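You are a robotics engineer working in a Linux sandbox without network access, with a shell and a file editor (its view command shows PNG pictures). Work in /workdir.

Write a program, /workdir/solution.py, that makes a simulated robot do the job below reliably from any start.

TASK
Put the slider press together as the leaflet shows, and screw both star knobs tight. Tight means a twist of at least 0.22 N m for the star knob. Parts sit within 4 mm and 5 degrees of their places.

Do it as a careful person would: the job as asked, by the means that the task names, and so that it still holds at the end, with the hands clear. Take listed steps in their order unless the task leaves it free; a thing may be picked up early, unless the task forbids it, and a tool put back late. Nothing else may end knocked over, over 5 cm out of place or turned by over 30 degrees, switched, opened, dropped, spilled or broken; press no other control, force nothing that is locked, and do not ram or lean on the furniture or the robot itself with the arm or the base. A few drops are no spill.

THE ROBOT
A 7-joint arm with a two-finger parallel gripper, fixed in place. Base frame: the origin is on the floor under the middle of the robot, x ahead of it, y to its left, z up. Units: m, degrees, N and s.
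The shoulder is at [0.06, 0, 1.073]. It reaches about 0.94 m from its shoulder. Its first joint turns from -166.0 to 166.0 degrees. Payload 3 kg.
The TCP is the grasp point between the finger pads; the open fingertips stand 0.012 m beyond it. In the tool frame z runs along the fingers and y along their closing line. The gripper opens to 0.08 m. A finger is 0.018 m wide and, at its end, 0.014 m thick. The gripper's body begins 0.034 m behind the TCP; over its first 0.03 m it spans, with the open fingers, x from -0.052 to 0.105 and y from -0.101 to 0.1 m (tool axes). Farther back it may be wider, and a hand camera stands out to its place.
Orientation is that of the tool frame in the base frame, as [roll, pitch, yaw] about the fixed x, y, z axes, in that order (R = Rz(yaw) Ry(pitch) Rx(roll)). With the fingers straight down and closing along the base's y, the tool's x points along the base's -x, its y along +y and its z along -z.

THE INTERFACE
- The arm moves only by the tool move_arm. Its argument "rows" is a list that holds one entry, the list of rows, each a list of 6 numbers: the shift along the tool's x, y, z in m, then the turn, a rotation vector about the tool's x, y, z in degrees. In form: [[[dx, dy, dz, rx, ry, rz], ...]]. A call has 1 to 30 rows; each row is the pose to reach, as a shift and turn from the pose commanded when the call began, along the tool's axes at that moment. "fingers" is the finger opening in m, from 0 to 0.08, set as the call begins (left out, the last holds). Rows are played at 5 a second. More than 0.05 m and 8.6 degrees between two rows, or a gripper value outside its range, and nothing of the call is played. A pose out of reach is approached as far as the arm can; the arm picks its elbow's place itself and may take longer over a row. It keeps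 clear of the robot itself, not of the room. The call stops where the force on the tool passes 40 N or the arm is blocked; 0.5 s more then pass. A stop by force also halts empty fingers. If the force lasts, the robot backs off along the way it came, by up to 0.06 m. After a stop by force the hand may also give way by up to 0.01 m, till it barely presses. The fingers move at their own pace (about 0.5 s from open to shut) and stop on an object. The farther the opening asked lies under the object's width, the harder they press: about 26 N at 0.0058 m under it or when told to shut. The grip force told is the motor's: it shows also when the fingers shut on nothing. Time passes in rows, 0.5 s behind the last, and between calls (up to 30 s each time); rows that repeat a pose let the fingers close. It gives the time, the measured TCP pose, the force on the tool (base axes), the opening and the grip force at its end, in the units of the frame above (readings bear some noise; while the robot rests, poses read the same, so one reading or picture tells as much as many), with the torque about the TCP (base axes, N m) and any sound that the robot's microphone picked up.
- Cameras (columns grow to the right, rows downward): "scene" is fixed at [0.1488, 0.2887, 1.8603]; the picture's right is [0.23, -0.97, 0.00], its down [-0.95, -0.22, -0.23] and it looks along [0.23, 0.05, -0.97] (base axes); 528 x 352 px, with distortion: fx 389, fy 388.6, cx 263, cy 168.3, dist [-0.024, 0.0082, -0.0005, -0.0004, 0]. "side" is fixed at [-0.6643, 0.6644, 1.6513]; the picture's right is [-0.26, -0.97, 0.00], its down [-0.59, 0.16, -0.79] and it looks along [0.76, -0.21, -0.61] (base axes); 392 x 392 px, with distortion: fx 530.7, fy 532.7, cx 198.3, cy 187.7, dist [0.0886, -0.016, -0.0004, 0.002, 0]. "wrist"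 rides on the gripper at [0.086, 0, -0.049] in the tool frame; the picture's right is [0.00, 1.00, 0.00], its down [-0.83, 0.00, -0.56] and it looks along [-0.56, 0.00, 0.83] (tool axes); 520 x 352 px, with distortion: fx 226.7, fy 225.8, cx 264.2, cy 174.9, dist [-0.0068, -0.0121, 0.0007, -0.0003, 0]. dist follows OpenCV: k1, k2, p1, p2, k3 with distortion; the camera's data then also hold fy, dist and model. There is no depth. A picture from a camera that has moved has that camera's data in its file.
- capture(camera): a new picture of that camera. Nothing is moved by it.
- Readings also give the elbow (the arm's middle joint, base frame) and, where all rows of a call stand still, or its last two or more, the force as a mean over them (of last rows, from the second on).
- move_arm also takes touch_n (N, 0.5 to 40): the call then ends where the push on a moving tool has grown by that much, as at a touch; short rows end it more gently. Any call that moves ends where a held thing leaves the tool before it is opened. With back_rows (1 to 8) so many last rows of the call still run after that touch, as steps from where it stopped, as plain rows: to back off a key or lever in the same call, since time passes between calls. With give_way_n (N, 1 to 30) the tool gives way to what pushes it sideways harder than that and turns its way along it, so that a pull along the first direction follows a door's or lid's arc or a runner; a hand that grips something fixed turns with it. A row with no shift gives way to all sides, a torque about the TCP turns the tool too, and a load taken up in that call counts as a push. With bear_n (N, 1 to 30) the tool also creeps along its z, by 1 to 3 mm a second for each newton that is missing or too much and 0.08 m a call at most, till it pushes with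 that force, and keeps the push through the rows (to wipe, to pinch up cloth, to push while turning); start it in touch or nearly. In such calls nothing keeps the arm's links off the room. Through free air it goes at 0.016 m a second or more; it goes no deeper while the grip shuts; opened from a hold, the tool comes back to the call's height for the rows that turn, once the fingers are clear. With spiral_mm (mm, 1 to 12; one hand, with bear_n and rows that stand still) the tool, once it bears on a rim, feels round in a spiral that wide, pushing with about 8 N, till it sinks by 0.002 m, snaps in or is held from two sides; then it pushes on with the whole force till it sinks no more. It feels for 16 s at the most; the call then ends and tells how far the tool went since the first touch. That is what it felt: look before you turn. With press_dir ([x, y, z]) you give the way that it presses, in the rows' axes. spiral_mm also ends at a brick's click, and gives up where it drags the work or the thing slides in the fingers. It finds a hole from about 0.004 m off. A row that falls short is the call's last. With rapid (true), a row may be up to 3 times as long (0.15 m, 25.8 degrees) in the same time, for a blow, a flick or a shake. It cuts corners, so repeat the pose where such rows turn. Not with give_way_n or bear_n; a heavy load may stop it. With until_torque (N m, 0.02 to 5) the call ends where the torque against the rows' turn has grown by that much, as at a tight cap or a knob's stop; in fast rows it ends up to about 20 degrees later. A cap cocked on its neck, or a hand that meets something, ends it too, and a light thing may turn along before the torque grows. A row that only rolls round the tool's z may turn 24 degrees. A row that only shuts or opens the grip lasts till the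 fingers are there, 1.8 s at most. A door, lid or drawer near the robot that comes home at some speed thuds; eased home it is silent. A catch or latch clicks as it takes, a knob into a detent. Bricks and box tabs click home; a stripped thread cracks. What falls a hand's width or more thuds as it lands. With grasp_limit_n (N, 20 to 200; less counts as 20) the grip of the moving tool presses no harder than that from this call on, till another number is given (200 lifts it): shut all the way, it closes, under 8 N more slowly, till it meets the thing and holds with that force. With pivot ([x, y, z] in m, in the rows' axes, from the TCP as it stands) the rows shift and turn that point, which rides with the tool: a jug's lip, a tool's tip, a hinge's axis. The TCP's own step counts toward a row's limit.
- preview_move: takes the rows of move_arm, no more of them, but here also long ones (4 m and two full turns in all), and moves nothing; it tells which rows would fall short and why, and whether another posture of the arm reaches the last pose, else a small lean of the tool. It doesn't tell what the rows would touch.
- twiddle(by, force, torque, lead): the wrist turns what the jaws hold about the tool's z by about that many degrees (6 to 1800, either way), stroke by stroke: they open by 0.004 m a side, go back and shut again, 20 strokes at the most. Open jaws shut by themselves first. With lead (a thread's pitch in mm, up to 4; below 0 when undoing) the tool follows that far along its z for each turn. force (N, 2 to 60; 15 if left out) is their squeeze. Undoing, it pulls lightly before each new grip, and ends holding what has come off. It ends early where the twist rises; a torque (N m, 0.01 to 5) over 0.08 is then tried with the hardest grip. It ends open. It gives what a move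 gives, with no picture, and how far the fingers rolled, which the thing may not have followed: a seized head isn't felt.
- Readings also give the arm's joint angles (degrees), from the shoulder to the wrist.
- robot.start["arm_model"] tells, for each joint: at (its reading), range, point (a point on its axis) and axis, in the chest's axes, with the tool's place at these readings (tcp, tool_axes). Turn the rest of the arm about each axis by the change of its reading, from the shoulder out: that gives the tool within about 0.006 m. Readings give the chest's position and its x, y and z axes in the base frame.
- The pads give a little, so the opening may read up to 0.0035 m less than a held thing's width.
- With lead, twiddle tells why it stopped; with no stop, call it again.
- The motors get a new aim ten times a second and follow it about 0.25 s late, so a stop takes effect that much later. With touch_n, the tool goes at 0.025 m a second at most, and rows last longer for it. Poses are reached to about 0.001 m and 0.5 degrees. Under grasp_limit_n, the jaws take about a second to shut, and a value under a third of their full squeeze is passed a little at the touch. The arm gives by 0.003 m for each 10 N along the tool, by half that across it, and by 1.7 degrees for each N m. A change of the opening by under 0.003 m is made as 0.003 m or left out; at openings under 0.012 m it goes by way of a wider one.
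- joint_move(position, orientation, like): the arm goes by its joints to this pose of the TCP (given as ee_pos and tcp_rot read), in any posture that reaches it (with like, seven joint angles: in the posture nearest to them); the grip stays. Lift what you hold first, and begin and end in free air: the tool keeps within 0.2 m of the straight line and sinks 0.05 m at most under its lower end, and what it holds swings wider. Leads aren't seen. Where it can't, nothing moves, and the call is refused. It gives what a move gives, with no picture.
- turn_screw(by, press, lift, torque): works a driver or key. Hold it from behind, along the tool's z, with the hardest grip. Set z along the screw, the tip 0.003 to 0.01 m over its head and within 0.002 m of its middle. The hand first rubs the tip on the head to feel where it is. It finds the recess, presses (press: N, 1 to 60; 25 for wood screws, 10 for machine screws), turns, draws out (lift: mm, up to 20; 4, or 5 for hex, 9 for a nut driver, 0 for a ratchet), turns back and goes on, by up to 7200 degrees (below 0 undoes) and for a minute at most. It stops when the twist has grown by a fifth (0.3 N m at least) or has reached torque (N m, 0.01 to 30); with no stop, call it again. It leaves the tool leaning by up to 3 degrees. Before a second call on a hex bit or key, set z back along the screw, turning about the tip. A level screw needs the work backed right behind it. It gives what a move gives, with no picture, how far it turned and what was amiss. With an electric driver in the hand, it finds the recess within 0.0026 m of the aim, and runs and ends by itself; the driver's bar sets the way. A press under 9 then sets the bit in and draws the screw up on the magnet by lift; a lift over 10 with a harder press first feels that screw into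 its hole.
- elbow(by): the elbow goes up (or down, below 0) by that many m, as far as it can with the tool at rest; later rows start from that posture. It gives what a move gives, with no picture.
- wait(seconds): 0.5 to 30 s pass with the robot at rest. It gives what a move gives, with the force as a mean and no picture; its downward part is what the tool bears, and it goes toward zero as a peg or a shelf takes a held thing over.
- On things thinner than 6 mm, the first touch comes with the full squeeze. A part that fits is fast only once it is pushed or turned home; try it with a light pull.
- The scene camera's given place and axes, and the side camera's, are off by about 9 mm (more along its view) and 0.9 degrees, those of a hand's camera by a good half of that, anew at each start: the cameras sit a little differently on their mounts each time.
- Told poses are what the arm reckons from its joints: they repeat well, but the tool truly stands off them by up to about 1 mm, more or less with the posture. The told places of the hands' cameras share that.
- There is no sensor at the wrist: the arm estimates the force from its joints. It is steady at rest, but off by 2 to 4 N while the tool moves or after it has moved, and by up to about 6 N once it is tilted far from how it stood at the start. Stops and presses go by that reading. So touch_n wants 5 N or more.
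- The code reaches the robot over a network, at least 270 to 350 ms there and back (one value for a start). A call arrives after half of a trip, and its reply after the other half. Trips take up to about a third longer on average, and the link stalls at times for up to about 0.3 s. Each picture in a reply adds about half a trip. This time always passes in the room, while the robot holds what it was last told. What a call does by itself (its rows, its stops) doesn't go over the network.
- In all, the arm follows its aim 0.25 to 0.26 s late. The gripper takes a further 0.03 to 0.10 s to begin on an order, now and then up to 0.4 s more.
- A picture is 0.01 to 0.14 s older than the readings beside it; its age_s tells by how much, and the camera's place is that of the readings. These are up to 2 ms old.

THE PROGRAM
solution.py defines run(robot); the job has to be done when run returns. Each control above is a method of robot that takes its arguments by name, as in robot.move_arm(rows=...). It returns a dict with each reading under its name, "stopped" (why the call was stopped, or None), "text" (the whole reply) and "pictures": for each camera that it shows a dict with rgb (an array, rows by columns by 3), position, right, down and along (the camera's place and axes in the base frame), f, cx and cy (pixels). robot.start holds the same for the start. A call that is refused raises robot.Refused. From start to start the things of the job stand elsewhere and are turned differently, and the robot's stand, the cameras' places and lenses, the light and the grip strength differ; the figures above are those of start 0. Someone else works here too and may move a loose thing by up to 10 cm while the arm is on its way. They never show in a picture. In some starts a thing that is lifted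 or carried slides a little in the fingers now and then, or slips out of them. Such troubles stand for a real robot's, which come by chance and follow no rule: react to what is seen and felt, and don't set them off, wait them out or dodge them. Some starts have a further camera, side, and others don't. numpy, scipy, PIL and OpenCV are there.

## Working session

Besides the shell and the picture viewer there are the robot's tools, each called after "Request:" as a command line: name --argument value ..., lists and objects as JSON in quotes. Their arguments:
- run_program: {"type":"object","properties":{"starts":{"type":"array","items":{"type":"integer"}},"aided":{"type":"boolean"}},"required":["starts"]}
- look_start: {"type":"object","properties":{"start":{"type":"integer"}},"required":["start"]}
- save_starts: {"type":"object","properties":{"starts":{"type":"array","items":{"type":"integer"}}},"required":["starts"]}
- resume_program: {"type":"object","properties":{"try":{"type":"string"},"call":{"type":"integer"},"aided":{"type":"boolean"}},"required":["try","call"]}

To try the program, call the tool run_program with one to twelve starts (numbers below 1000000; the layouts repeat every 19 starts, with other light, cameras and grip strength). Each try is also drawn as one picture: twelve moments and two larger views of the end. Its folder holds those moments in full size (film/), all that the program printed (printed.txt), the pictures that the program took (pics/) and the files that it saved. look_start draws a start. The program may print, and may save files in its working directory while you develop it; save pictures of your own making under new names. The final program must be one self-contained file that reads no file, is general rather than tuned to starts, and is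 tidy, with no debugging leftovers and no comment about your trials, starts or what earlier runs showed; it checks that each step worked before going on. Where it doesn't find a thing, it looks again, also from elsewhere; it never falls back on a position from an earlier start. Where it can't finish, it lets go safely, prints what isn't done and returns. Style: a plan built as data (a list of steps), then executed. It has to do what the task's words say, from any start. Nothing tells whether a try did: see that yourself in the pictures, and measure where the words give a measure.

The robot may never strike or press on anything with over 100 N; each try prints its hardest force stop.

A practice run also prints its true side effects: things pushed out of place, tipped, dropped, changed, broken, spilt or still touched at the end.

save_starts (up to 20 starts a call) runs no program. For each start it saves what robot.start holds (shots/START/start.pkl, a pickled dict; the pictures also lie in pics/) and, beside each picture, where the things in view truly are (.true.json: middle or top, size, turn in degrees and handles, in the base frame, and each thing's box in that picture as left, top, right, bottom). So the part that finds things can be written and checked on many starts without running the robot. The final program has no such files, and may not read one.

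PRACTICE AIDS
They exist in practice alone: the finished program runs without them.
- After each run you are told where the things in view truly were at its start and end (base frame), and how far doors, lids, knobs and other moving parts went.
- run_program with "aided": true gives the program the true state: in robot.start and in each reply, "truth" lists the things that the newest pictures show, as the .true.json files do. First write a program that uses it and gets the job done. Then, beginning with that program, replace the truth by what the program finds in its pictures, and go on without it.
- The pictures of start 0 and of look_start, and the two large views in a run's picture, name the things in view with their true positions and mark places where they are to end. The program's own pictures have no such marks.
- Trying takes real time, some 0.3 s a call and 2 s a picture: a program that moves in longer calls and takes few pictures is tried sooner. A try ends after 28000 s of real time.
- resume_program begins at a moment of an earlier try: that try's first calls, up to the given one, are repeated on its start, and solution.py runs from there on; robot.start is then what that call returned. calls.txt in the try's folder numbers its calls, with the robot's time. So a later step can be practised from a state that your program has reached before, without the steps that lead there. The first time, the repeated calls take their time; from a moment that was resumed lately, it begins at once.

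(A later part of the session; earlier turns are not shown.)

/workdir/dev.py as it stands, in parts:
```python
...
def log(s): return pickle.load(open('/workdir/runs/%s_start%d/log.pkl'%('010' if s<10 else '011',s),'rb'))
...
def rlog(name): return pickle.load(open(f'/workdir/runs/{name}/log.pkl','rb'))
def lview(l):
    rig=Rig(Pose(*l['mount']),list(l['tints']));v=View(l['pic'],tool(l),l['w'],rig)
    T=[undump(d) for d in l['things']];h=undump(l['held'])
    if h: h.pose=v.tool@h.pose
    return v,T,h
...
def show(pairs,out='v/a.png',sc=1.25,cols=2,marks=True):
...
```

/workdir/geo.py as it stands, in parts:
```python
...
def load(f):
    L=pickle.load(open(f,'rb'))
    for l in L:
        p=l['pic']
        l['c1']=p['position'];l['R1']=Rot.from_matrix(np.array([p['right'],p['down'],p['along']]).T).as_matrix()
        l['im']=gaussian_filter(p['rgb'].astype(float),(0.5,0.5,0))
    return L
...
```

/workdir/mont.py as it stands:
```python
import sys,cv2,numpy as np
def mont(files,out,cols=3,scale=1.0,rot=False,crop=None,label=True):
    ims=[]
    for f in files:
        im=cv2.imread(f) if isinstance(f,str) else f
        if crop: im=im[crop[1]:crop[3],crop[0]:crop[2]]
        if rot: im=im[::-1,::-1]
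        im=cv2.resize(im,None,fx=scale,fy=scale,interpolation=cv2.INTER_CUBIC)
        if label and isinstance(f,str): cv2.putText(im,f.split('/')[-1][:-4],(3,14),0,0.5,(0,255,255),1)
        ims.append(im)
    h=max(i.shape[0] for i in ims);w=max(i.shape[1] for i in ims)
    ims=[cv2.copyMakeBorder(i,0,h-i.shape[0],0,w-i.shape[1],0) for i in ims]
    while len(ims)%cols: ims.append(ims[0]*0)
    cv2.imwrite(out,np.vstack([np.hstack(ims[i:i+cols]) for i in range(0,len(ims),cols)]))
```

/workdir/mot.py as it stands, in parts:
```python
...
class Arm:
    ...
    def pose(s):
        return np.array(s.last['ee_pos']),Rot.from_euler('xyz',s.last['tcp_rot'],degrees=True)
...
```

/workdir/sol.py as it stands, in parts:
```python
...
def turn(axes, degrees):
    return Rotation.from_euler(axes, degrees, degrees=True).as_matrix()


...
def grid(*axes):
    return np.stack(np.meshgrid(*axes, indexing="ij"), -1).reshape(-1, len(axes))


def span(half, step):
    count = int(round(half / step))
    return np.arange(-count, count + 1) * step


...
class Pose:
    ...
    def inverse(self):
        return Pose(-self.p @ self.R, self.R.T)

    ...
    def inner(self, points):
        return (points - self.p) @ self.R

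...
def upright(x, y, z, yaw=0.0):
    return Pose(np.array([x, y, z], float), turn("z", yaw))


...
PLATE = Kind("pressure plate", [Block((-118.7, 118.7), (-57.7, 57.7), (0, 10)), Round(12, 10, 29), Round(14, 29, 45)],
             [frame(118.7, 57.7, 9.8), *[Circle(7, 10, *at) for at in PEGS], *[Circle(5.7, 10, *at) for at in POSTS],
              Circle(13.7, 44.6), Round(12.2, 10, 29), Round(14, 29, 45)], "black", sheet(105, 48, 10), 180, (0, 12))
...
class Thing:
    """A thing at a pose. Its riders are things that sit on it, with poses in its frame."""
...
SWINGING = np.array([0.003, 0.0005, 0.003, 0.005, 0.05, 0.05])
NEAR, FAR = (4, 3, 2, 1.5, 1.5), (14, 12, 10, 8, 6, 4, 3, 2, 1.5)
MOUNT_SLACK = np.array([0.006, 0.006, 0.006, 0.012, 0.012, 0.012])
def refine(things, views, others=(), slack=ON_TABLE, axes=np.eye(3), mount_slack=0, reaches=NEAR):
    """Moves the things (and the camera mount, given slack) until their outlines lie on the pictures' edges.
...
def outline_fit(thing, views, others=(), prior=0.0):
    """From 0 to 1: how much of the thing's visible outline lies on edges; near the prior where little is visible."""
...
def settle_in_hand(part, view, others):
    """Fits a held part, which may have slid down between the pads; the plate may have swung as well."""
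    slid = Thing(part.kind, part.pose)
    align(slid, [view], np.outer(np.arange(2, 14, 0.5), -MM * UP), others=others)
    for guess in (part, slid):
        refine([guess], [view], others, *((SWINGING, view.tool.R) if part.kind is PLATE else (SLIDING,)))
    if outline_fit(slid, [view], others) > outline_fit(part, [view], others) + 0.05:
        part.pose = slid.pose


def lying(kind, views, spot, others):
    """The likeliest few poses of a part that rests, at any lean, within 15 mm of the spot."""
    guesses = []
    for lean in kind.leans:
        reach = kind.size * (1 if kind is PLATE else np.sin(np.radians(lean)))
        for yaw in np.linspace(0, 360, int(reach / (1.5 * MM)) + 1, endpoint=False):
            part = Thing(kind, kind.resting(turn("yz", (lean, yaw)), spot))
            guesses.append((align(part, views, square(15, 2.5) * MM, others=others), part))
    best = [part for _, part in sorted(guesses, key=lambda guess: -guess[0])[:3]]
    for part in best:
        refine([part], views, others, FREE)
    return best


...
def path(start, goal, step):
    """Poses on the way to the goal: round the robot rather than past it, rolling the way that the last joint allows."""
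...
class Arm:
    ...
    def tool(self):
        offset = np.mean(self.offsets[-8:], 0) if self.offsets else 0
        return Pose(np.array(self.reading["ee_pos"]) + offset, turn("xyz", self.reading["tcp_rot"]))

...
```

```bash
cd /workdir; md5sum solution.py; sed -n '442,720p' runs/032_start1000/trace.txt | grep -E "touch short|hold |choose|confirm|TROUBLE" | cut -c1-200 | head -120
```

```text
443a32bd50247c87039252e897102b79  solution.py
   choose n=1488 0.3s sleeve at [925.0, 76.0, 750.0] lean 89 tool [-44.1, 35.4, 10.1] roll 134 tilt 40 w20/34 room 11.8 reach 33 effort 10.9
   confirm sleeve True d [-0.1, -0.82, 0.0] yaw -0.62 at [925.3, 75.1, 750.1] ev 0.52 truth-est [1.7, 0.2, -0.5] tilt 90/89.4
   choose n=36 0.3s sleeve at [382.0, 444.0, 758.0] lean 0 tool [-9.2, 0.2, 56.5] roll -53 tilt 49 w19/28 room 4.5 reach 313 effort 0.0
   hold sleeve was [36.6, 0.3, 44.0] d [-0.2, -0.0, -0.1] rot [0.0, 0.0, 0.0] ev 0.68 truth-est [1.9, 1.1, -0.6] tilt 179/0.2 
   confirm base True d [0.79, 0.03, 0.0] yaw -0.39 at [474.3, 395.0, 740.0] ev 0.74 truth-est [0.7, 1.0, -0.5] tilt 0/0.0
   hold sleeve was [36.6, 0.3, 44.0] d [-0.1, -0.0, -0.1] rot [0.0, 0.0, 0.0] ev 0.73 truth-est [2.5, 0.8, -0.9] tilt 179/0.2 
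   touch short 44.8 lateral before [0.6, -0.3] after [-0.7, -0.1]
   touch short 39.1 lateral before [0.0, 0.0] after [-0.6, 0.0]
   touch short 34.2 lateral before [0.0, 0.0] after [-0.3, -0.2]
   touch short 0.6 lateral before [0.0, 0.0] after [-0.4, -0.1]
   confirm base True d [-0.03, 0.16, 0.0] yaw 0.05 at [474.6, 395.3, 740.0] ev 0.64 truth-est [0.4, 0.7, -0.5] tilt 0/0.0
   confirm sleeve True d [2.38, 0.49, 0.0] yaw -0.10 at [386.3, 445.5, 758.0] ev 0.56 truth-est [-3.3, -0.5, 0.0] tilt 180/0.0
   choose n=6696 0.3s pressure plate at [781.0, 280.0, 744.0] lean 0 tool [0.0, 0.0, 37.0] roll 19 tilt 0 w28/42 room 11.1 reach 29 effort -3.8
   confirm pressure plate True d [-0.05, 0.38, 0.0] yaw -0.06 at [780.9, 280.5, 744.0] ev 0.74 truth-est [2.1, 0.5, 0.5] tilt 0/0.0
   choose n=2 0.0s pressure plate at [475.0, 395.0, 820.0] lean 0 tool [-0.1, -0.2, 37.3] roll 13 tilt 0 w28/37 room 28.1 reach 235 effort 0.0
   hold pressure plate was [-0.1, -0.0, 37.3] d [-0.8, -0.1, 0.2] rot [0.0, -0.7, -0.0] ev 0.27 truth-est [0.7, -1.0, -0.7] tilt 0/0.6 
   confirm base True d [-1.03, 0.3, 0.0] yaw 0.51 at [473.5, 395.6, 740.0] ev 0.74 truth-est [1.5, 0.4, -0.5] tilt 0/0.0
   hold pressure plate was [-0.9, -0.1, 37.5] d [0.3, -0.1, 0.2] rot [0.1, 0.0, -0.5] ev 0.30 truth-est [0.6, -1.0, -0.4] tilt 0/0.5 
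   touch short 28.4 lateral before [0.3, -0.4] after [0.5, 0.6]
   touch short 28.4 lateral before [0.0, 0.0] after [-0.1, 0.2]
   hold pressure plate was [-0.6, -0.2, 37.7] d [0.4, 0.2, 0.2] rot [-0.1, 0.5, -0.7] ev 0.34 truth-est [0.7, -0.7, -0.8] tilt 2/0.6 
   touch short 16.5 lateral before [-0.6, -0.2] after [1.6, -1.2]
   touch short 16.5 lateral before [0.0, 0.0] after [-0.1, -0.1]
   hold pressure plate was [-0.2, -0.1, 37.9] d [0.5, -0.1, -0.5] rot [-0.1, -0.8, 0.4] ev 0.31 truth-est [0.1, -0.1, 0.4] tilt 7/0.7 
   touch short 16.8 lateral before [-0.1, -0.5] after [1.1, 0.5]
   touch short 16.8 lateral before [0.0, 0.0] after [0.1, -0.1]
   hold pressure plate was [0.3, -0.2, 37.5] d [-0.1, -0.0, 0.3] rot [0.1, -0.1, 0.9] ev 0.32 truth-est [-0.3, -0.4, 1.2] tilt 8/0.4 
   touch short 16.5 lateral before [0.5, -0.8] after [1.6, -0.9]
   touch short 16.5 lateral before [0.0, 0.0] after [0.2, 0.3]
   hold pressure plate was [0.2, -0.3, 37.8] d [-0.1, 0.3, 0.2] rot [0.2, -0.3, 1.0] ev 0.39 truth-est [-0.0, -0.2, 1.2] tilt 8/0.4 
   touch short 21.0 lateral before [-0.7, -0.1] after [0.9, -1.0]
   touch short 17.2 lateral before [0.0, 0.0] after [1.3, -0.1]
   touch short 15.9 lateral before [0.0, 0.0] after [0.6, -0.3]
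   touch short 15.9 lateral before [0.0, 0.0] after [0.1, 0.2]
   hold pressure plate was [0.0, -0.0, 38.0] d [-0.1, -0.5, -0.2] rot [-0.0, -0.2, 0.9] ev 0.40 truth-est [-0.7, -0.2, 1.8] tilt 8/0.4 
   touch short 20.0 lateral before [0.2, -0.9] after [1.5, -0.7]
   touch short 15.5 lateral before [0.0, 0.0] after [1.4, -0.2]
   touch short 15.5 lateral before [0.0, 0.0] after [0.0, 0.0]
   hold pressure plate was [-0.0, -0.5, 37.8] d [-0.7, 0.2, -0.5] rot [0.1, -1.3, 0.4] ev 0.40 truth-est [-0.2, -0.2, 1.8] tilt 8/1.2 
   touch short 15.9 lateral before [0.2, -0.0] after [1.8, -0.3]
   touch short 15.9 lateral before [0.0, 0.0] after [-0.2, -0.3]
   hold pressure plate was [-0.8, -0.3, 37.3] d [-0.9, 0.3, -0.5] rot [-0.2, -2.0, 0.2] ev 0.34 truth-est [0.2, -0.3, 1.8] tilt 7/1.7 
   touch short 16.0 lateral before [0.6, -0.4] after [0.8, -0.1]
   touch short 16.1 lateral before [0.0, 0.0] after [0.0, 0.1]
   hold pressure plate was [-1.6, 0.0, 36.8] d [-0.4, 0.1, -0.2] rot [-0.0, -1.1, 0.1] ev 0.37 truth-est [0.1, 0.1, 1.3] tilt 8/0.9 
   touch short 15.9 lateral before [0.1, -0.4] after [0.5, -0.1]
   touch short 15.8 lateral before [0.0, 0.0] after [0.1, 0.3]
   hold pressure plate was [-2.0, 0.1, 36.6] d [0.4, -0.4, 0.0] rot [0.3, 1.5, 1.2] ev 0.38 truth-est [-0.5, -0.6, 1.9] tilt 11/1.7 
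   touch short 26.4 lateral before [-0.1, -0.4] after [-0.2, 0.4]
   touch short 26.5 lateral before [0.0, 0.0] after [0.7, 0.7]
   hold pressure plate was [-1.7, -0.4, 36.6] d [0.2, 0.1, 0.2] rot [-0.1, -0.0, -0.0] ev 0.31 truth-est [0.9, -1.3, 1.4] tilt 11/0.4 
   touch short 26.8 lateral before [-0.1, -0.2] after [0.7, 0.1]
   touch short 17.3 lateral before [0.0, 0.0] after [2.2, -2.6]
   touch short 15.4 lateral before [0.0, 0.0] after [0.9, 0.3]
   touch short 15.4 lateral before [0.0, 0.0] after [0.0, 0.0]
   hold pressure plate was [-1.5, -0.3, 36.8] d [0.1, 0.3, -0.7] rot [-0.4, -0.2, -0.5] ev 0.34 truth-est [0.1, -0.3, 2.0] tilt 8/0.5 
   touch short 19.1 lateral before [0.1, 0.5] after [2.2, -0.9]
   touch short 16.6 lateral before [0.0, 0.0] after [0.3, -0.2]
   touch short 16.5 lateral before [0.0, 0.0] after [-0.1, -0.2]
   hold pressure plate was [-1.4, 0.0, 36.1] d [-0.9, 0.6, -0.8] rot [-0.4, -2.4, -1.0] ev 0.37 truth-est [0.6, -0.0, 0.6] tilt 6/2.6 
   touch short 19.0 lateral before [0.5, 0.2] after [1.0, 0.6]
   touch short 16.2 lateral before [0.0, 0.0] after [1.1, -0.8]
   touch short 16.1 lateral before [0.0, 0.0] after [0.1, 0.3]
   hold pressure plate was [-2.3, 0.7, 35.3] d [0.0, 0.2, 0.3] rot [0.1, -0.4, -0.7] ev 0.22 truth-est [2.0, 2.2, -1.0] tilt 10/0.6 
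   touch short 3.0 lateral before [-0.2, -1.0] after [-2.9, 1.6]
   touch short 1.7 lateral before [0.0, 0.0] after [0.4, 0.5]
   touch short 1.7 lateral before [0.0, 0.0] after [-0.1, 0.0]
   confirm base True d [-0.42, 0.13, 0.0] yaw 0.23 at [473.1, 395.9, 740.0] ev 0.81 truth-est [0.9, 0.1, -0.5] tilt 0/0.0
   confirm pressure plate True d [-0.11, -0.6, 0.0] yaw -0.18 at [473.4, 395.1, 820.0] ev 0.79 truth-est [1.6, 0.9, 0.5] tilt 0/0.0
   choose n=13392 0.9s star knob at [595.0, 207.0, 744.0] lean 0 tool [0.0, 0.0, 18.0] roll 39 tilt 0 w35/49 room 10.1 reach 223 effort -3.8
   confirm star knob True d [-0.42, 0.19, 0.0] yaw -0.28 at [594.7, 207.5, 744.0] ev 0.80 
   choose n=36 0.0s star knob at [564.0, 347.0, 838.0] lean 0 tool [0.5, 0.6, 18.5] roll 23 tilt 0 w34/43 room 13.4 reach 194 effort 0.0
   hold star knob was [0.8, -0.0, 18.5] d [0.0, 0.0, -0.2] rot [0.0, 0.0, 0.0] ev 0.47  
   confirm base True d [0.25, -0.38, 0.0] yaw -0.24 at [473.4, 395.5, 740.0] ev 0.82 truth-est [0.6, 0.5, -0.5] tilt 0/0.0
   hold star knob was [0.8, 0.0, 18.5] d [-0.0, 0.0, -0.2] rot [0.0, 0.0, 0.0] ev 0.78  
   touch short 7.5 lateral before [0.4, 0.1] after [0.4, 0.1]
   touch short 7.1 lateral before [0.0, 0.0] after [-0.2, -0.1]
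   hold star knob was [0.8, 0.0, 18.5] d [-0.0, 0.0, -0.3] rot [0.0, 0.0, 0.0] ev 0.81  
   touch short -0.6 lateral before [-0.2, -0.2] after [-0.3, -0.3]
   confirm base True d [0.18, 0.1, 0.0] yaw 0.06 at [473.5, 395.2, 740.0] ev 0.82 truth-est [0.5, 0.8, -0.5] tilt 0/0.0
   confirm star knob True d [-0.75, -0.41, 0.0] yaw 0.31 at [563.6, 345.5, 838.0] ev 0.87 
   confirm base True d [-0.17, 0.16, 0.0] yaw -0.11 at [473.4, 395.4, 740.0] ev 0.82 truth-est [0.6, 0.6, -0.5] tilt 0/0.0
   confirm base True d [-0.04, -0.07, 0.0] yaw 0.05 at [473.3, 395.3, 740.0] ev 0.82 truth-est [0.7, 0.7, -0.5] tilt 0/0.0
   confirm star knob True d [-0.59, -0.41, 0.0] yaw 10.06 at [563.8, 345.6, 830.0] ev 0.82 
   choose n=6696 0.4s star knob at [823.0, 76.0, 740.0] lean 0 tool [0.0, 0.0, 18.0] roll -16 tilt 0 w35/49 room 12.8 reach 32 effort -3.8
   confirm star knob True d [-0.12, 0.31, 0.0] yaw -0.71 at [823.1, 76.7, 740.0] ev 0.85 
   choose n=36 0.0s star knob at [382.0, 445.0, 838.0] lean 0 tool [-0.1, -0.4, 18.1] roll 24 tilt 0 w35/44 room 13.9 reach 258 effort 0.0
   hold star knob was [-0.5, 0.0, 18.1] d [0.0, -0.0, -0.0] rot [0.0, 0.0, 0.0] ev 0.81  
   confirm base True d [-0.22, -0.37, 0.0] yaw 0.07 at [473.1, 394.9, 740.0] ev 0.73 truth-est [0.9, 1.1, -0.5] tilt 0/0.0
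   hold star knob was [-0.5, -0.0, 18.1] d [0.0, 0.0, -0.5] rot [0.0, 0.0, 0.0] ev 0.78  
```

```bash
cd /workdir; python3 - <<'E'
import dev,numpy as np
from dev import *
L=dev.rlog('032_start1000')
P=[l for l in L if l['held'] and l['held'][0]=='pressure plate']
print([l['n'] for l in P])
for l in [P[0],P[1],P[2],P[3],P[4],P[8],P[-1]]:
    T=l['truth'];b=[t for t in T if t['name']=='press base'][0]
    B=upright(*b['centre'][:2],.74,b['yaw'])
    print(l['n'],'rot',l['rot'],'base',b['centre'],b['yaw'])
    for t in T:
        if t['name'] in('patty punch','pressure plate','spacer sleeve'): print('    ',t['name'],B.inner(np.array(t['centre']))*1000,t['tilt'],t['yaw'])
dev.show([('032_start1000',l['n']) for l in (P[1],P[2],P[3],P[-1])],sc=1.4,cols=2)
E
```

```text
[345, 347, 354, 361, 368, 375, 384, 392, 399, 406, 413, 420, 429, 437, 445]
345 rot [-179.9, 0.0, -124.0] base [0.475, 0.396, 0.793] -28.0
     patty punch [ 44.01 -42.29  64.  ] 0 126.0
     patty punch [-44.11 -42.71  64.  ] 0 20.0
     patty punch [-43.59  43.64  64.  ] 0 -29.0
     patty punch [44.58 41.83 64.  ] 0 -27.0
     pressure plate [  0.88   0.47 153.  ] 0 -26.0
     spacer sleeve [103.82  -1.43  49.  ] 0 -144.0
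     spacer sleeve [-104.24    0.07   49.  ] 180 -21.0
347 rot [-179.9, 0.0, -123.5] base [0.475, 0.396, 0.793] -28.0
     patty punch [ 44.01 -42.29  64.  ] 0 126.0
     patty punch [-44.11 -42.71  64.  ] 0 20.0
     patty punch [-43.59  43.64  64.  ] 0 -29.0
     patty punch [44.58 41.83 64.  ] 0 -27.0
     pressure plate [ -0.41  -1.35 147.  ] 0 -25.0
     spacer sleeve [103.82  -1.43  49.  ] 0 -144.0
     spacer sleeve [-104.24    0.07   49.  ] 180 -21.0
354 rot [179.6, -0.4, -123.5] base [0.475, 0.396, 0.793] -28.0
     patty punch [ 44.01 -42.29  64.  ] 0 126.0
     patty punch [-44.11 -42.71  64.  ] 0 20.0
     patty punch [-43.59  43.64  64.  ] 0 -29.0
     patty punch [44.58 41.83 64.  ] 0 -27.0
     pressure plate [ -0.41  -1.35 147.  ] 2 -25.0
     spacer sleeve [103.82  -1.43  49.  ] 0 -144.0
     spacer sleeve [-104.24    0.07   49.  ] 180 -21.0
361 rot [179.8, -0.2, -124.4] base [0.475, 0.396, 0.793] -28.0
     patty punch [ 44.01 -42.29  64.  ] 0 126.0
     patty punch [-44.11 -42.71  64.  ] 0 20.0
     patty punch [-43.59  43.64  64.  ] 0 -29.0
     patty punch [42.35 41.77 64.  ] 0 -27.0
     pressure plate [ -0.41  -1.35 148.  ] 7 -26.0
     spacer sleeve [103.82  -1.43  49.  ] 0 -144.0
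     spacer sleeve [-104.24    0.07   49.  ] 180 -21.0
368 rot [-179.8, -0.8, -123.9] base [0.475, 0.396, 0.793] -28.0
     patty punch [ 44.01 -42.29  64.  ] 0 126.0
     patty punch [-44.11 -42.71  64.  ] 0 20.0
     patty punch [-43.59  43.64  64.  ] 0 -29.0
     patty punch [42.35 41.77 64.  ] 0 -27.0
     pressure plate [ -1.77  -0.94 148.  ] 8 -27.0
     spacer sleeve [103.82  -1.43  49.  ] 0 -144.0
     spacer sleeve [-104.24    0.07   49.  ] 180 -21.0
399 rot [179.6, -3.0, -120.8] base [0.475, 0.396, 0.793] -28.0
     patty punch [ 44.01 -42.29  64.  ] 0 126.0
     patty punch [-44.11 -42.71  64.  ] 0 20.0
     patty punch [-44.01  42.29  64.  ] 0 -29.0
     patty punch [41.46 41.3  64.  ] 0 -25.0
     pressure plate [ -0.88  -0.47 150.  ] 7 -26.0
     spacer sleeve [103.82  -1.43  49.  ] 0 -144.0
     spacer sleeve [-104.24    0.07   49.  ] 180 -21.0
445 rot [-179.8, -6.7, -120.7] base [0.474, 0.396, 0.793] -28.0
     patty punch [ 44.47 -43.17  64.  ] 0 126.0
     patty punch [-43.23 -42.24  64.  ] 0 20.0
     patty punch [-43.54  41.41  64.  ] 0 -28.0
     patty punch [42.35 41.77 64.  ] 0 -25.0
     pressure plate [  0.83   2.7  146.  ] 10 -26.0
     spacer sleeve [104.7   -0.96  49.  ] 0 -144.0
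     spacer sleeve [-103.35    0.54   49.  ] 180 -21.0
```

View /workdir/v/a.png

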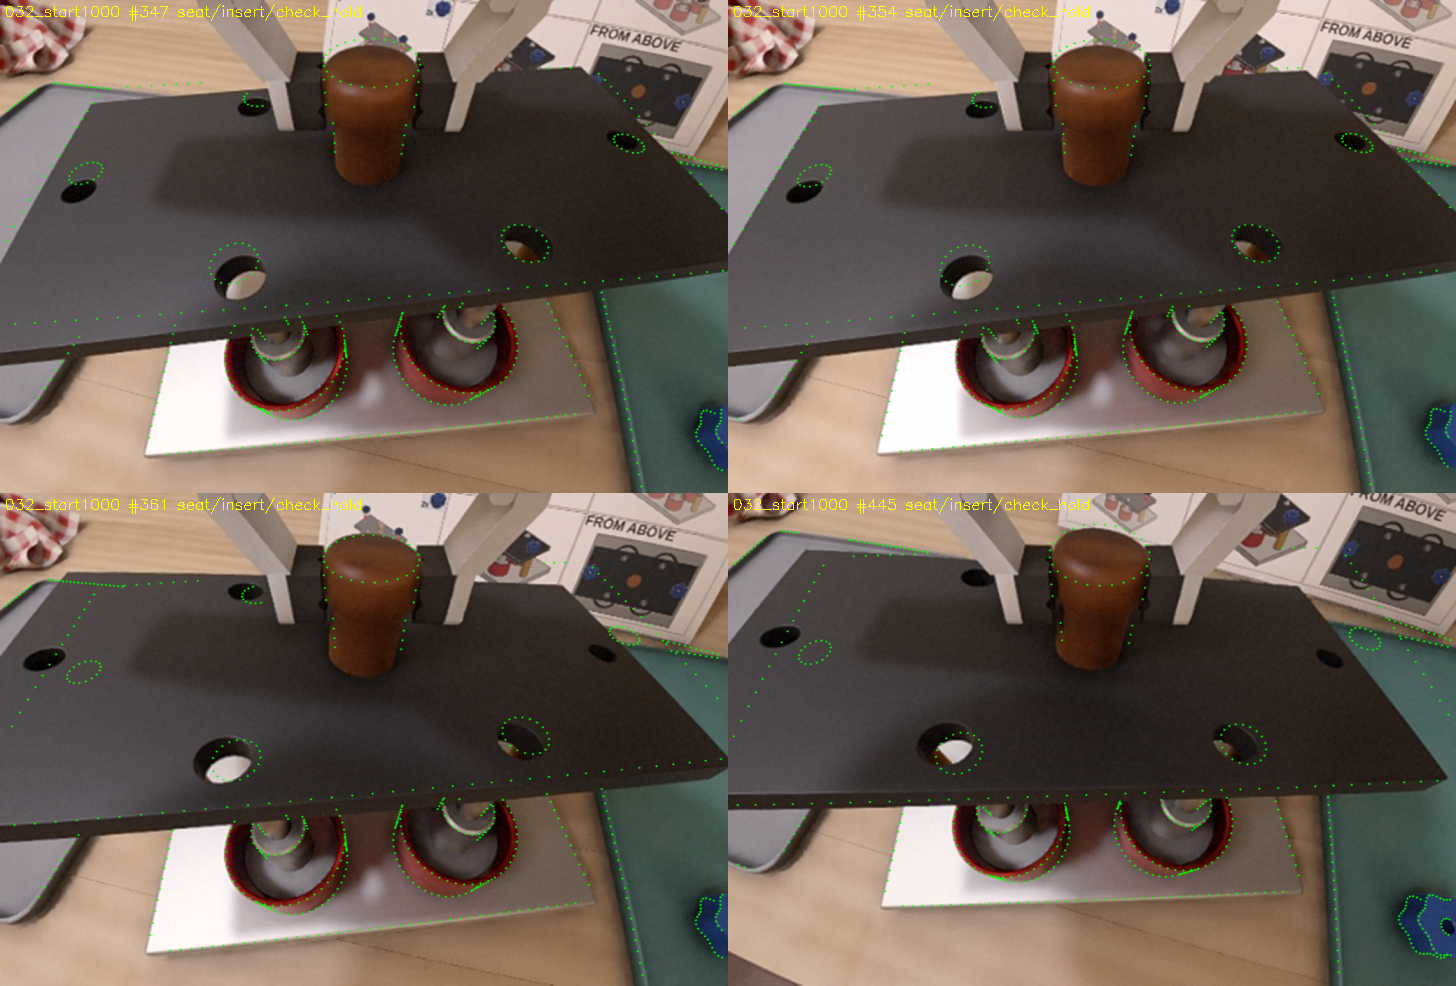

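```bash
cd /workdir; nproc; cat > t8.py <<'E'
import dev,glob,pickle,os,sys
from dev import *
out=[]
for d in sorted(glob.glob('runs/0[123]*_start*')):
    n=d.split('/')[-1]
    if int(n[:3])<18 or not os.path.exists(d+'/log.pkl'): continue
    try: L=rlog(n)
    except Exception as e: continue
    for l in L:
        if l.get('held') and l['held'][0]=='pressure plate' and 'check_hold' in l['tag']: out.append((n,l))
pickle.dump(out,open('plates.pkl','wb'));print(len(out))
E
python3 t8.py; grep -h "hold pressure plate" runs/0{18,19,2?,30}_start*/trace.txt | sed -E 's/.* d (\[[^]]*\]) rot (\[[^]]*\]) ev ([0-9.]+).*tilt (.*)/\3 \1 \2 \4/' | sort -n | awk 'NR<=12||NR%8==0'
```

```text
2
73
0.33 [-0.6, 0.0, -0.4] [0.5, -0.4, -0.0] 1/1.2 
0.61 [-0.2, 0.3, -0.6] [-0.0, -0.2, 0.2] 0/0.1 
0.62 [-0.0, -0.1, 0.1] [-0.0, -0.2, -0.1] 0/0.3 
0.64 [0.4, -0.1, -0.3] [0.2, 0.1, -0.1] 0/0.3 
0.65 [0.0, 0.4, -0.1] [-0.1, 0.0, -0.1] 0/0.1 
0.65 [0.2, 0.1, -0.2] [0.0, 0.2, 0.1] 0/0.2 
0.66 [-0.2, -0.1, -0.0] [0.1, -0.2, 0.2] 0/0.1 
0.66 [0.4, -0.0, 0.4] [-0.0, 0.1, -0.0] 0/0.4 
0.67 [-1.7, -0.0, 0.0] [0.6, -1.6, -0.2] 4/1.5 SLID
0.68 [-0.8, 0.2, -0.9] [0.0, -0.3, -0.1] 0/0.6 
0.68 [0.1, -0.2, -0.6] [0.1, 0.0, -0.1] 0/0.4 
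0.68 [0.1, 0.3, 0.5] [-0.1, 0.0, -0.0] 0/0.3 
0.71 [0.1, 0.1, -0.5] [-0.1, -0.1, 0.1] 1/0.2 
0.74 [0.0, 0.4, -0.2] [-0.0, 0.0, -0.1] 0/0.4 
0.76 [-0.0, -0.4, -0.7] [0.3, -0.1, 0.2] 0/0.3 
0.77 [1.0, 0.5, -0.3] [0.0, 0.1, -0.2] 0/0.1 
0.79 [0.1, 0.5, -0.5] [0.0, 0.1, -0.1] 0/0.1 grep: runs/019_start*/trace.txt: No such file or directory
```

```bash
cd /workdir; python3 - <<'E'
def sub(f,a,b):
    s=open(f).read();assert s.count(a)==1,(f,a,s.count(a));open(f,'w').write(s.replace(a,b))
sub('src/b_view.py','''    if outline_fit(slid, [view], others) > outline_fit(part, [view], others) + 0.05:
        part.pose = slid.pose
''','''    if outline_fit(slid, [view], others) > outline_fit(part, [view], others) + 0.05:
        part.pose = slid.pose
    if part.kind is PLATE:
        settle_askew(part, view, others)


def settle_askew(part, view, others):
    """Tries whether a held part has been turned about the grip by more than a fit from its last pose would find."""
    best, best_fit = part.pose, outline_fit(part, [view], others) + 0.06
    for angles in grid(span(7, 7), span(7, 7), span(4, 4)):
        guess = Thing(part.kind, view.tool @ Pose(R=turn("xyz", angles)) @ view.tool.inverse() @ part.pose)
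        refine([guess], [view], others, ASKEW, view.tool.R, reaches=FAR)
        fit = outline_fit(guess, [view], others)
        if fit > best_fit:
            best, best_fit = guess.pose, fit
    part.pose = best
''')
sub('src/b_view.py','''NEAR, FAR =''','''ASKEW = np.array([0.003, 0.002, 0.003, 0.05, 0.05, 0.05])
NEAR, FAR =''')
E
cat src/[a-z]_*.py > sol.py
cat > t9.py <<'E'
import dev,pickle,time
from dev import *
for n,l in pickle.load(open('plates.pkl','rb')):
    v,T,h=lview(l)
    tr=[t for t in l['truth'] or [] if t['name']=='pressure plate']
    a=Thing(h.kind,h.pose);sk=S.settle_askew;S.settle_askew=lambda *x:None;S.settle_in_hand(a,v,T);S.settle_askew=sk
    t0=time.time();b=Thing(h.kind,h.pose);S.settle_in_hand(b,v,T)
    def d(p): 
        if not tr: return ''
        t=tr[0];return 'fit %.2f err %s lean %.1f/%d dyaw %.1f'%(outline_fit(p,[v],T),((np.array(t['centre'])-p.middle)*1000).round(1),p.pose.lean,t['tilt'],(p.pose.yaw-t['yaw']+90)%180-90)
    ch=not np.allclose(a.pose.p,b.pose.p)
    if ch or outline_fit(a,[v],T)<.66: print(n,l['n'],'%.1fs'%(time.time()-t0),d(a),'|',d(b) if ch else 'same',flush=True)
E
python3 t9.py
```

```text
018_start9 307 1.6s fit 0.64 err [ 1.5 -0.3 -0.3] lean 0.3/0 dyaw 0.2 | same
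018_start9 309 1.7s fit 0.61 err [ 0.4 -0.5 -0.4] lean 0.1/0 dyaw -0.5 | same
018_start9 315 1.8s fit 0.65 err [ 1.2 -0.1 -0.7] lean 0.1/0 dyaw 0.0 | same
018_start9 321 1.8s fit 0.66 err [ 1.6  0.3 -0.7] lean 0.1/0 dyaw 0.2 | same
018_start9 327 1.7s fit 0.62 err [ 1.5 -0.4 -0.5] lean 0.3/0 dyaw 0.3 | same
018_start9 333 1.8s fit 0.65 err [ 1.7  0.4 -0.7] lean 0.2/0 dyaw 0.2 | same
023_start29 279 1.4s fit 0.33 err [0.8 0.4 1. ] lean 1.2/1 dyaw 0.2 | fit 0.75 err [ 0.7 -0.2 -0.4] lean 0.6/1 dyaw -0.3
024_start30 483 1.3s fit 0.67 err [-0.6 -1.3 -0.2] lean 1.5/4 dyaw 0.1 | fit 0.80 err [-0.6 -1.2 -0. ] lean 3.9/4 dyaw -0.0
032_start1000 345 1.8s fit 0.27 err [ 0.7 -1.  -0.7] lean 0.6/0 dyaw -3.0 | fit 0.82 err [2.  0.3 0.6] lean 0.3/0 dyaw -0.0
032_start1000 347 1.8s fit 0.30 err [ 0.6 -1.  -0.4] lean 0.5/0 dyaw -3.0 | fit 0.82 err [2.  0.3 0.6] lean 0.3/0 dyaw -0.5
032_start1000 354 1.8s fit 0.34 err [ 0.7 -0.7 -0.8] lean 0.6/2 dyaw -2.3 | fit 0.81 err [ 2.4  0.4 -0.1] lean 1.7/2 dyaw -0.3
032_start1000 361 1.8s fit 0.31 err [ 0.1 -0.1  0.4] lean 0.7/7 dyaw -2.6 | fit 0.79 err [ 2.3  0.4 -0.3] lean 6.4/7 dyaw -0.4
032_start1000 368 1.8s fit 0.32 err [-0.3 -0.4  1.2] lean 0.4/8 dyaw -2.0 | fit 0.79 err [2.2 0.5 0.5] lean 7.5/8 dyaw -0.2
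032_start1000 375 1.7s fit 0.39 err [-0.  -0.2  1.2] lean 0.4/8 dyaw -2.2 | fit 0.80 err [ 2.6  1.  -0. ] lean 8.1/8 dyaw 0.0
032_start1000 384 1.7s fit 0.40 err [-0.7 -0.2  1.8] lean 0.4/8 dyaw -2.4 | fit 0.80 err [1.7 0.8 0.5] lean 8.1/8 dyaw 0.2
032_start1000 392 1.7s fit 0.40 err [-0.2 -0.2  1.8] lean 1.2/8 dyaw -2.7 | fit 0.78 err [2.4 0.7 0.2] lean 7.4/8 dyaw -0.1
032_start1000 399 1.6s fit 0.34 err [ 0.2 -0.3  1.8] lean 1.7/7 dyaw -2.4 | fit 0.78 err [2.3 0.3 0.6] lean 6.7/7 dyaw -0.2
032_start1000 406 1.7s fit 0.37 err [0.1 0.1 1.3] lean 0.9/8 dyaw -1.9 | fit 0.78 err [2.2 0.8 0.2] lean 8.0/8 dyaw 0.1
032_start1000 413 1.6s fit 0.38 err [-0.5 -0.6  1.9] lean 1.7/11 dyaw -1.7 | fit 0.77 err [2.1 0.4 0.4] lean 10.8/11 dyaw 0.4
032_start1000 420 1.7s fit 0.31 err [ 0.9 -1.3  1.4] lean 0.4/11 dyaw -3.1 | fit 0.80 err [2.3 0.8 0.3] lean 10.3/11 dyaw -0.2
032_start1000 429 1.7s fit 0.34 err [ 0.1 -0.3  2. ] lean 0.5/8 dyaw -1.7 | fit 0.79 err [2.  0.5 0.8] lean 7.9/8 dyaw 0.3
032_start1000 437 1.7s fit 0.37 err [ 0.6 -0.   0.6] lean 2.6/6 dyaw -2.0 | fit 0.79 err [ 2.1  0.4 -0.2] lean 6.0/6 dyaw -0.1
032_start1000 445 1.7s fit 0.22 err [ 2.   2.2 -1. ] lean 0.6/10 dyaw -1.5 | fit 0.77 err [2.6 0.6 0.2] lean 9.6/10 dyaw -0.6
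```

```bash
cd /workdir; python3 - <<'E'
import glob,json,numpy as np
for run in ('031_start1007',):
    calls=[l.split() for l in open(f'runs/{run}/calls.txt')]
    pics=sorted(glob.glob(f'runs/{run}/pics/*_wrist.json'),key=lambda x:int(x.split('/')[-1].split('_')[0]))
    print(len(pics),sum(c[3]=='capture' for c in calls),list(json.load(open(pics[1])).keys()))
    pics=pics[-sum(c[3]=='capture' for c in calls):]
    t=0;k=0;line=''
    for c in calls:
        dt=float(c[1])-t;t=float(c[1])
        if c[3]=='capture':
            j=json.load(open(pics[k]));k+=1
            R=np.array([j['right'],j['down'],j['along']]).T
            C=np.array([[0,1,0],[-.827,0,-.562],[-.562,0,.827]]).T
            tcp=np.array(j['position'])-R@C.T@np.array([.086,0,-.049])
            print(line,'| #'+c[0],pics[k-1].split('/')[-1][:3],(tcp*1000).round().astype(int));line=''
        else: line+=' %s%.1f'%(c[3][0] if c[3]!='move_arm' else '',dt)
E
```

```text
94 93 ['position', 'right', 'down', 'along', 'f', 'cx', 'cy', 'fy', 'dist', 'model', 'age_s']
 4.5 | #2 002 [ 573    0 1012]
 4.1 | #4 005 [ 483  293 1012]
 4.5 | #6 007 [ 700   42 1011]
 2.9 | #8 010 [ 563  181 1011]
 2.3 | #10 013 [ 422  335 1012]
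 2.0 | #12 015 [ 313  470 1012]
 2.1 | #14 017 [ 193  627 1012]
 5.7 | #16 021 [452 417 905]
 3.7 | #18 023 [501 381 927]
 3.9 | #20 026 [532 330 905]
 3.9 | #22 028 [502 380 937]
 34.7 1.5 | #25 032 [235 478 828]
 2.8 2.3 2.2 2.3 3.0 | #31 040 [489 324 879]
 5.3 | #33 043 [491 321 796]
 1.6 1.3 2.1 1.5 1.5 | #39 050 [489 323 842]
 4.9 3.8 1.3 | #43 055 [ 72 672 825]
 2.7 2.3 1.7 2.3 3.3 | #49 063 [433 388 881]
 4.6 | #51 065 [435 389 796]
 1.6 1.3 1.9 1.9 1.5 | #57 072 [434 388 842]
 3.3 2.6 1.2 | #61 077 [259 618 830]
 2.8 2.2 1.7 2.2 2.7 | #67 084 [559 381 880]
 4.7 | #69 087 [557 379 797]
 1.5 1.2 2.4 1.6 1.5 | #75 093 [557 380 843]
 2.6 3.1 1.3 | #79 098 [142 593 829]
 2.7 2.2 1.6 2.1 2.9 | #85 105 [503 445 879]
 4.4 | #87 108 [503 445 797]
 1.5 1.3 2.1 1.7 1.5 | #93 114 [501 445 842]
 4.8 2.7 1.3 | #97 119 [322 681 848]
 2.8 2.4 1.6 2.1 3.0 | #103 126 [489 323 899]
 4.3 | #105 128 [490 323 823]
 1.5 1.2 2.7 1.7 1.5 | #111 135 [490 324 863]
 3.9 3.3 1.1 | #115 139 [189 667 849]
 1.5 3.4 | #118 143 [ 432  328 1011]
 4.2 | #120 145 [ 701   47 1011]
 2.2 | #122 147 [ 561  188 1011]
 2.2 | #124 149 [ 420  340 1013]
 2.1 | #126 152 [ 311  475 1011]
 2.9 | #128 154 [ 188  630 1012]
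 22.7 | #130 157 [214 604 889]
 3.6 | #132 159 [242 579 890]
 3.5 | #134 161 [266 607 890]
 7.5 1.1 | #137 165 [240 605 849]
 2.8 2.1 1.7 2.1 2.3 | #143 171 [435 390 901]
 4.3 | #145 174 [434 388 825]
 1.5 1.2 2.9 1.7 1.5 | #151 180 [434 388 864]
 3.2 1.8 1.1 | #155 184 [308 550 850]
 2.7 2.1 1.7 2.0 2.4 | #161 191 [558 380 900]
 4.5 | #163 193 [558 379 822]
 1.6 1.3 2.8 1.7 1.5 | #169 200 [557 379 863]
 2.4 3.3 1.3 | #173 204 [262 739 850]
 2.8 2.0 1.7 2.1 3.3 | #179 211 [502 445 901]
 4.4 | #181 213 [503 446 823]
 1.6 1.4 2.8 1.7 1.6 | #187 219 [502 446 863]
 8.8 2.3 1.1 | #191 224 [601 182 856]
 3.0 2.2 1.7 2.1 1.8 | #197 230 [490 322 907]
 3.3 | #199 232 [490 322 856]
 1.5 1.3 3.9 1.7 1.5 | #205 239 [489 323 882]
 7.8 1.1 | #208 242 [751  91 856]
 2.7 2.0 1.8 2.1 3.3 | #214 249 [435 388 905]
 3.2 | #216 251 [435 389 857]
 1.6 1.4 4.0 1.7 1.5 | #222 257 [435 388 882]
 5.5 1.2 | #225 260 [381 622 857]
 2.8 2.1 1.7 2.1 2.6 | #231 267 [558 380 906]
 3.3 | #233 269 [558 380 855]
 1.6 1.3 4.0 1.6 1.5 | #239 275 [557 380 881]
 4.0 1.1 | #242 279 [674 149 857]
 2.8 2.1 1.6 2.2 2.5 | #248 285 [502 446 905]
 3.3 | #250 287 [501 446 855]
 1.5 1.3 4.0 1.7 1.5 | #256 293 [502 446 882]
 6.1 1.9 | #259 297 [580  91 874]
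 2.8 2.1 1.7 2.2 2.3 | #265 303 [419 319 932]
 1.6 | #267 305 [417 318 924]
 1.6 1.3 6.9 3.1 1.6 1.5 | #274 313 [417 317 887]
 5.0 1.1 | #277 316 [716  14 874]
 2.7 2.0 1.7 2.3 3.2 | #283 322 [575 452 930]
 1.4 | #285 324 [576 452 925]
 1.6 1.3 6.9 2.9 1.7 1.4 | #292 332 [575 451 888]
 3.2 1.3 | #295 335 [750 233 852]
 2.8 2.1 1.6 2.1 3.0 | #301 341 [497 386 908]
 1.6 | #303 343 [496 385 901]
 1.5 1.3 3.5 2.1 2.2 1.7 1.5 | #311 352 [496 384 926]
 4.8 1.3 | #314 355 [662  71 832]
 2.7 2.1 1.6 2.1 3.4 | #320 361 [416 318 889]
 2.3 | #322 363 [417 318 883]
 1.6 1.4 2.3 1.7 1.5 | #328 370 [416 318 926]
 1.5 | #330 372 [417 319 927]
 3.2 1.9 t62.2 t61.1 t34.3 t11.3 t12.2 1.5 | #339 384 [416 318 921]
 3.3 1.2 | #342 387 [536 110 832]
 2.7 2.1 1.7 2.0 2.6 | #348 393 [576 451 890]
 1.5 | #350 395 [575 450 884]
 1.5 1.3 2.8 1.7 1.4 | #356 401 [577 451 926]
 2.1 | #358 403 [577 451 926]
 2.9 2.2 t63.3 t62.5 t34.4 t11.9 t11.6 1.5 | #367 416 [576 450 919]
```

```bash
cd /workdir; cat > solution.py <<'E'
def run(robot):
    s = robot.start
    print(s.get("stopped"), s.get("ee_pos"), s.get("contact_force"))
    print(s.get("text", "")[:700])
E
```

```text
(no output)
```

Request:
resume_program --try "031_start1007" --call 308

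```text
start 1007: the program ran to its end; ended at 648 s after 0 calls; force stops 1, the hardest at 40 N; side effects: sp yoke is still touched; picture: runs/033_start1007/film.png
truly, at the start (base frame, m): press base middle [0.497, 0.385, 0.793], turned -140.0 degrees; floor disc middle [0.072, 0.673, 0.746], turned 72.0 degrees; mould ring middle [0.19, 0.668, 0.763], turned -45.0 degrees; patty punch middle [0.38, 0.623, 0.778], turned -45.0 degrees; floor disc middle [0.235, 0.479, 0.75], turned -45.0 degrees; mould ring middle [0.308, 0.551, 0.763], turned -45.0 degrees; patty punch middle [0.601, 0.183, 0.778], turned -117.0 degrees; floor disc middle [0.261, 0.619, 0.75], turned 19.0 degrees; mould ring middle [0.262, 0.74, 0.763], turned -45.0 degrees; patty punch middle [0.675, 0.15, 0.778], turned -42.0 degrees; floor disc middle [0.141, 0.594, 0.75], turned 69.0 degrees; mould ring middle [0.321, 0.682, 0.763], turned -45.0 degrees; patty punch middle [0.752, 0.092, 0.778], turned -28.0 degrees; pressure plate middle [0.75, 0.234, 0.767], turned -42.0 degrees; spacer sleeve middle [0.581, 0.093, 0.775], turned -121.0 degrees; spacer sleeve middle [0.717, 0.016, 0.775], turned 100.0 degrees
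truly, at the end (base frame, m): press base middle [0.497, 0.385, 0.793], turned -140.0 degrees; floor disc middle [0.435, 0.389, 0.764], turned -6.0 degrees; mould ring middle [0.435, 0.389, 0.777], turned -18.0 degrees; patty punch middle [0.558, 0.382, 0.804], turned -66.0 degrees; floor disc middle [0.49, 0.324, 0.764], turned -91.0 degrees; mould ring middle [0.557, 0.381, 0.777], turned -74.0 degrees; patty punch middle [0.49, 0.325, 0.804], turned -107.0 degrees; floor disc middle [0.558, 0.381, 0.764], turned -8.0 degrees; mould ring middle [0.502, 0.447, 0.777], turned -133.0 degrees; patty punch middle [0.503, 0.447, 0.804], turned -26.0 degrees; floor disc middle [0.502, 0.447, 0.764], turned 16.0 degrees; mould ring middle [0.489, 0.324, 0.777], turned -86.0 degrees; patty punch middle [0.435, 0.39, 0.804], turned -24.0 degrees; pressure plate middle [0.496, 0.386, 0.843], turned 40.0 degrees; spacer sleeve middle [0.417, 0.318, 0.789], turned -92.0 degrees; spacer sleeve middle [0.576, 0.452, 0.789], turned 130.0 degrees
stopped in row 6: the force on the tool changed by as much as was asked; the commanded pose now lies on the row's line, as far along as the tool got [0.4968, 0.3855, 0.856] [-2.4, 0.4, -1.5]
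time: 647.7
ee_pos: [0.4968, 0.3855, 0.856]
tcp_rot: [179.4, -0.2, -57.9]
contact_force: [-2.4, 0.4, -1.5]
ft_torque: [0.19, -0.09, 0.06]
grip_width: 0.0282
gripper_force: 21.5
joint angles: [16.1, 26.9, 25.4, 119.3, -18.6, 38.1, -68.2]
elbow: [0.2508, 0.092, 1.3212]
joints allow a turn about the tool's z of: [240.0, -160.0]
chest position: [0.0001, 0.0, 1.0729]
chest axes: [[1.0, 0.0, -0.0001], [0.0, 1.0, 0.0], [0.0001, 0.0, 1.0]]
stops so far: 1, the hardest at 40 N
stopped in row 6: the force on the tool changed by as much as was asked; the commanded pose now lies on the row's line, as far along as the tool got
```

```bash
cd /workdir; cp old/final_443a32bd.py solution.py
```

```text
(no output)
```

```bash
cd /workdir; cat > solution.py <<'E'
def run(robot):
    s = robot.start
    print(s.get("stopped"), s.get("ee_pos"), s.get("contact_force"))
    print([line for line in s.get("text", "").split("\n") if "stops so far" in line])
E
```

```text
(no output)
```

Request:
resume_program --try "031_start1007" --call 306

```text
start 1007: the program ran to its end; ended at 644 s after 0 calls; force stops 1, the hardest at 40 N; side effects: sp yoke is still touched; picture: runs/034_start1007/film.png
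truly, at the start (base frame, m): press base middle [0.497, 0.385, 0.793], turned -140.0 degrees; floor disc middle [0.072, 0.673, 0.746], turned 72.0 degrees; mould ring middle [0.19, 0.668, 0.763], turned -45.0 degrees; patty punch middle [0.38, 0.623, 0.778], turned -45.0 degrees; floor disc middle [0.235, 0.479, 0.75], turned -45.0 degrees; mould ring middle [0.308, 0.551, 0.763], turned -45.0 degrees; patty punch middle [0.601, 0.183, 0.778], turned -117.0 degrees; floor disc middle [0.261, 0.619, 0.75], turned 19.0 degrees; mould ring middle [0.262, 0.74, 0.763], turned -45.0 degrees; patty punch middle [0.675, 0.15, 0.778], turned -42.0 degrees; floor disc middle [0.141, 0.594, 0.75], turned 69.0 degrees; mould ring middle [0.321, 0.682, 0.763], turned -45.0 degrees; patty punch middle [0.752, 0.092, 0.778], turned -28.0 degrees; pressure plate middle [0.75, 0.234, 0.767], turned -42.0 degrees; spacer sleeve middle [0.581, 0.093, 0.775], turned -121.0 degrees; spacer sleeve middle [0.717, 0.016, 0.775], turned 100.0 degrees
truly, at the end (base frame, m): press base middle [0.497, 0.385, 0.793], turned -140.0 degrees; floor disc middle [0.435, 0.389, 0.764], turned -6.0 degrees; mould ring middle [0.435, 0.389, 0.777], turned -18.0 degrees; patty punch middle [0.558, 0.382, 0.804], turned -66.0 degrees; floor disc middle [0.49, 0.324, 0.764], turned -91.0 degrees; mould ring middle [0.557, 0.381, 0.777], turned -74.0 degrees; patty punch middle [0.49, 0.325, 0.804], turned -107.0 degrees; floor disc middle [0.558, 0.381, 0.764], turned -8.0 degrees; mould ring middle [0.502, 0.447, 0.777], turned -133.0 degrees; patty punch middle [0.503, 0.447, 0.804], turned -26.0 degrees; floor disc middle [0.502, 0.447, 0.764], turned 16.0 degrees; mould ring middle [0.489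, 0.324, 0.777], turned -86.0 degrees; patty punch middle [0.435, 0.39, 0.804], turned -24.0 degrees; pressure plate middle [0.496, 0.386, 0.848], turned 40.0 degrees; spacer sleeve middle [0.417, 0.318, 0.789], turned -92.0 degrees; spacer sleeve middle [0.576, 0.452, 0.789], turned 130.0 degrees
stopped in row 13: the force on the tool changed by as much as was asked; the commanded pose now lies on the row's line, as far along as the tool got [0.4961, 0.386, 0.8606] [-2.1, 0.0, -4.3]
['stops so far: 1, the hardest at 40 N']
```

```bash
cd /workdir; cp old/final_443a32bd.py solution.py
```

```text
(no output)
```

```bash
cd /workdir; cat > solution.py <<'E'
def run(robot):
    s = robot.start
    print(s.get("stopped"), s.get("ee_pos"), s.get("contact_force"))
    print([line for line in s.get("text", "").split("\n") if "stops so far" in line])
E
```

```text
(no output)
```

Request:
resume_program --try "031_start1007" --call 305

```text
start 1007: the program ran to its end; ended at 640 s after 0 calls; force stops 1, the hardest at 40 N; side effects: sp yoke is still touched; picture: runs/035_start1007/film.png
truly, at the start (base frame, m): press base middle [0.497, 0.385, 0.793], turned -140.0 degrees; floor disc middle [0.072, 0.673, 0.746], turned 72.0 degrees; mould ring middle [0.19, 0.668, 0.763], turned -45.0 degrees; patty punch middle [0.38, 0.623, 0.778], turned -45.0 degrees; floor disc middle [0.235, 0.479, 0.75], turned -45.0 degrees; mould ring middle [0.308, 0.551, 0.763], turned -45.0 degrees; patty punch middle [0.601, 0.183, 0.778], turned -117.0 degrees; floor disc middle [0.261, 0.619, 0.75], turned 19.0 degrees; mould ring middle [0.262, 0.74, 0.763], turned -45.0 degrees; patty punch middle [0.675, 0.15, 0.778], turned -42.0 degrees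; floor disc middle [0.141, 0.594, 0.75], turned 69.0 degrees; mould ring middle [0.321, 0.682, 0.763], turned -45.0 degrees; patty punch middle [0.752, 0.092, 0.778], turned -28.0 degrees; pressure plate middle [0.75, 0.234, 0.767], turned -42.0 degrees; spacer sleeve middle [0.581, 0.093, 0.775], turned -121.0 degrees; spacer sleeve middle [0.717, 0.016, 0.775], turned 100.0 degrees
truly, at the end (base frame, m): press base middle [0.497, 0.385, 0.793], turned -140.0 degrees; floor disc middle [0.435, 0.389, 0.764], turned -6.0 degrees; mould ring middle [0.435, 0.389, 0.777], turned -18.0 degrees; patty punch middle [0.558, 0.382, 0.804], turned -66.0 degrees; floor disc middle [0.49, 0.324, 0.764], turned -91.0 degrees; mould ring middle [0.557, 0.381, 0.777], turned -74.0 degrees; patty punch middle [0.49, 0.325, 0.804], turned -107.0 degrees; floor disc middle [0.558, 0.381, 0.764], turned -8.0 degrees; mould ring middle [0.502, 0.447, 0.777], turned -133.0 degrees; patty punch middle [0.503, 0.447, 0.804], turned -26.0 degrees; floor disc middle [0.502, 0.447, 0.764], turned 16.0 degrees; mould ring middle [0.489, 0.324, 0.777], turned -86.0 degrees; patty punch middle [0.435, 0.389, 0.804], turned -24.0 degrees; pressure plate middle [0.496, 0.386, 0.873], turned 40.0 degrees; spacer sleeve middle [0.417, 0.318, 0.789], turned -92.0 degrees; spacer sleeve middle [0.576, 0.452, 0.789], turned 130.0 degrees
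None [0.4969, 0.386, 0.8858] [-1.6, -0.6, -3.4]
['stops so far: 1, the hardest at 40 N']
```

```bash
cd /workdir; cp old/final_443a32bd.py solution.py
```

```text
(no output)
```

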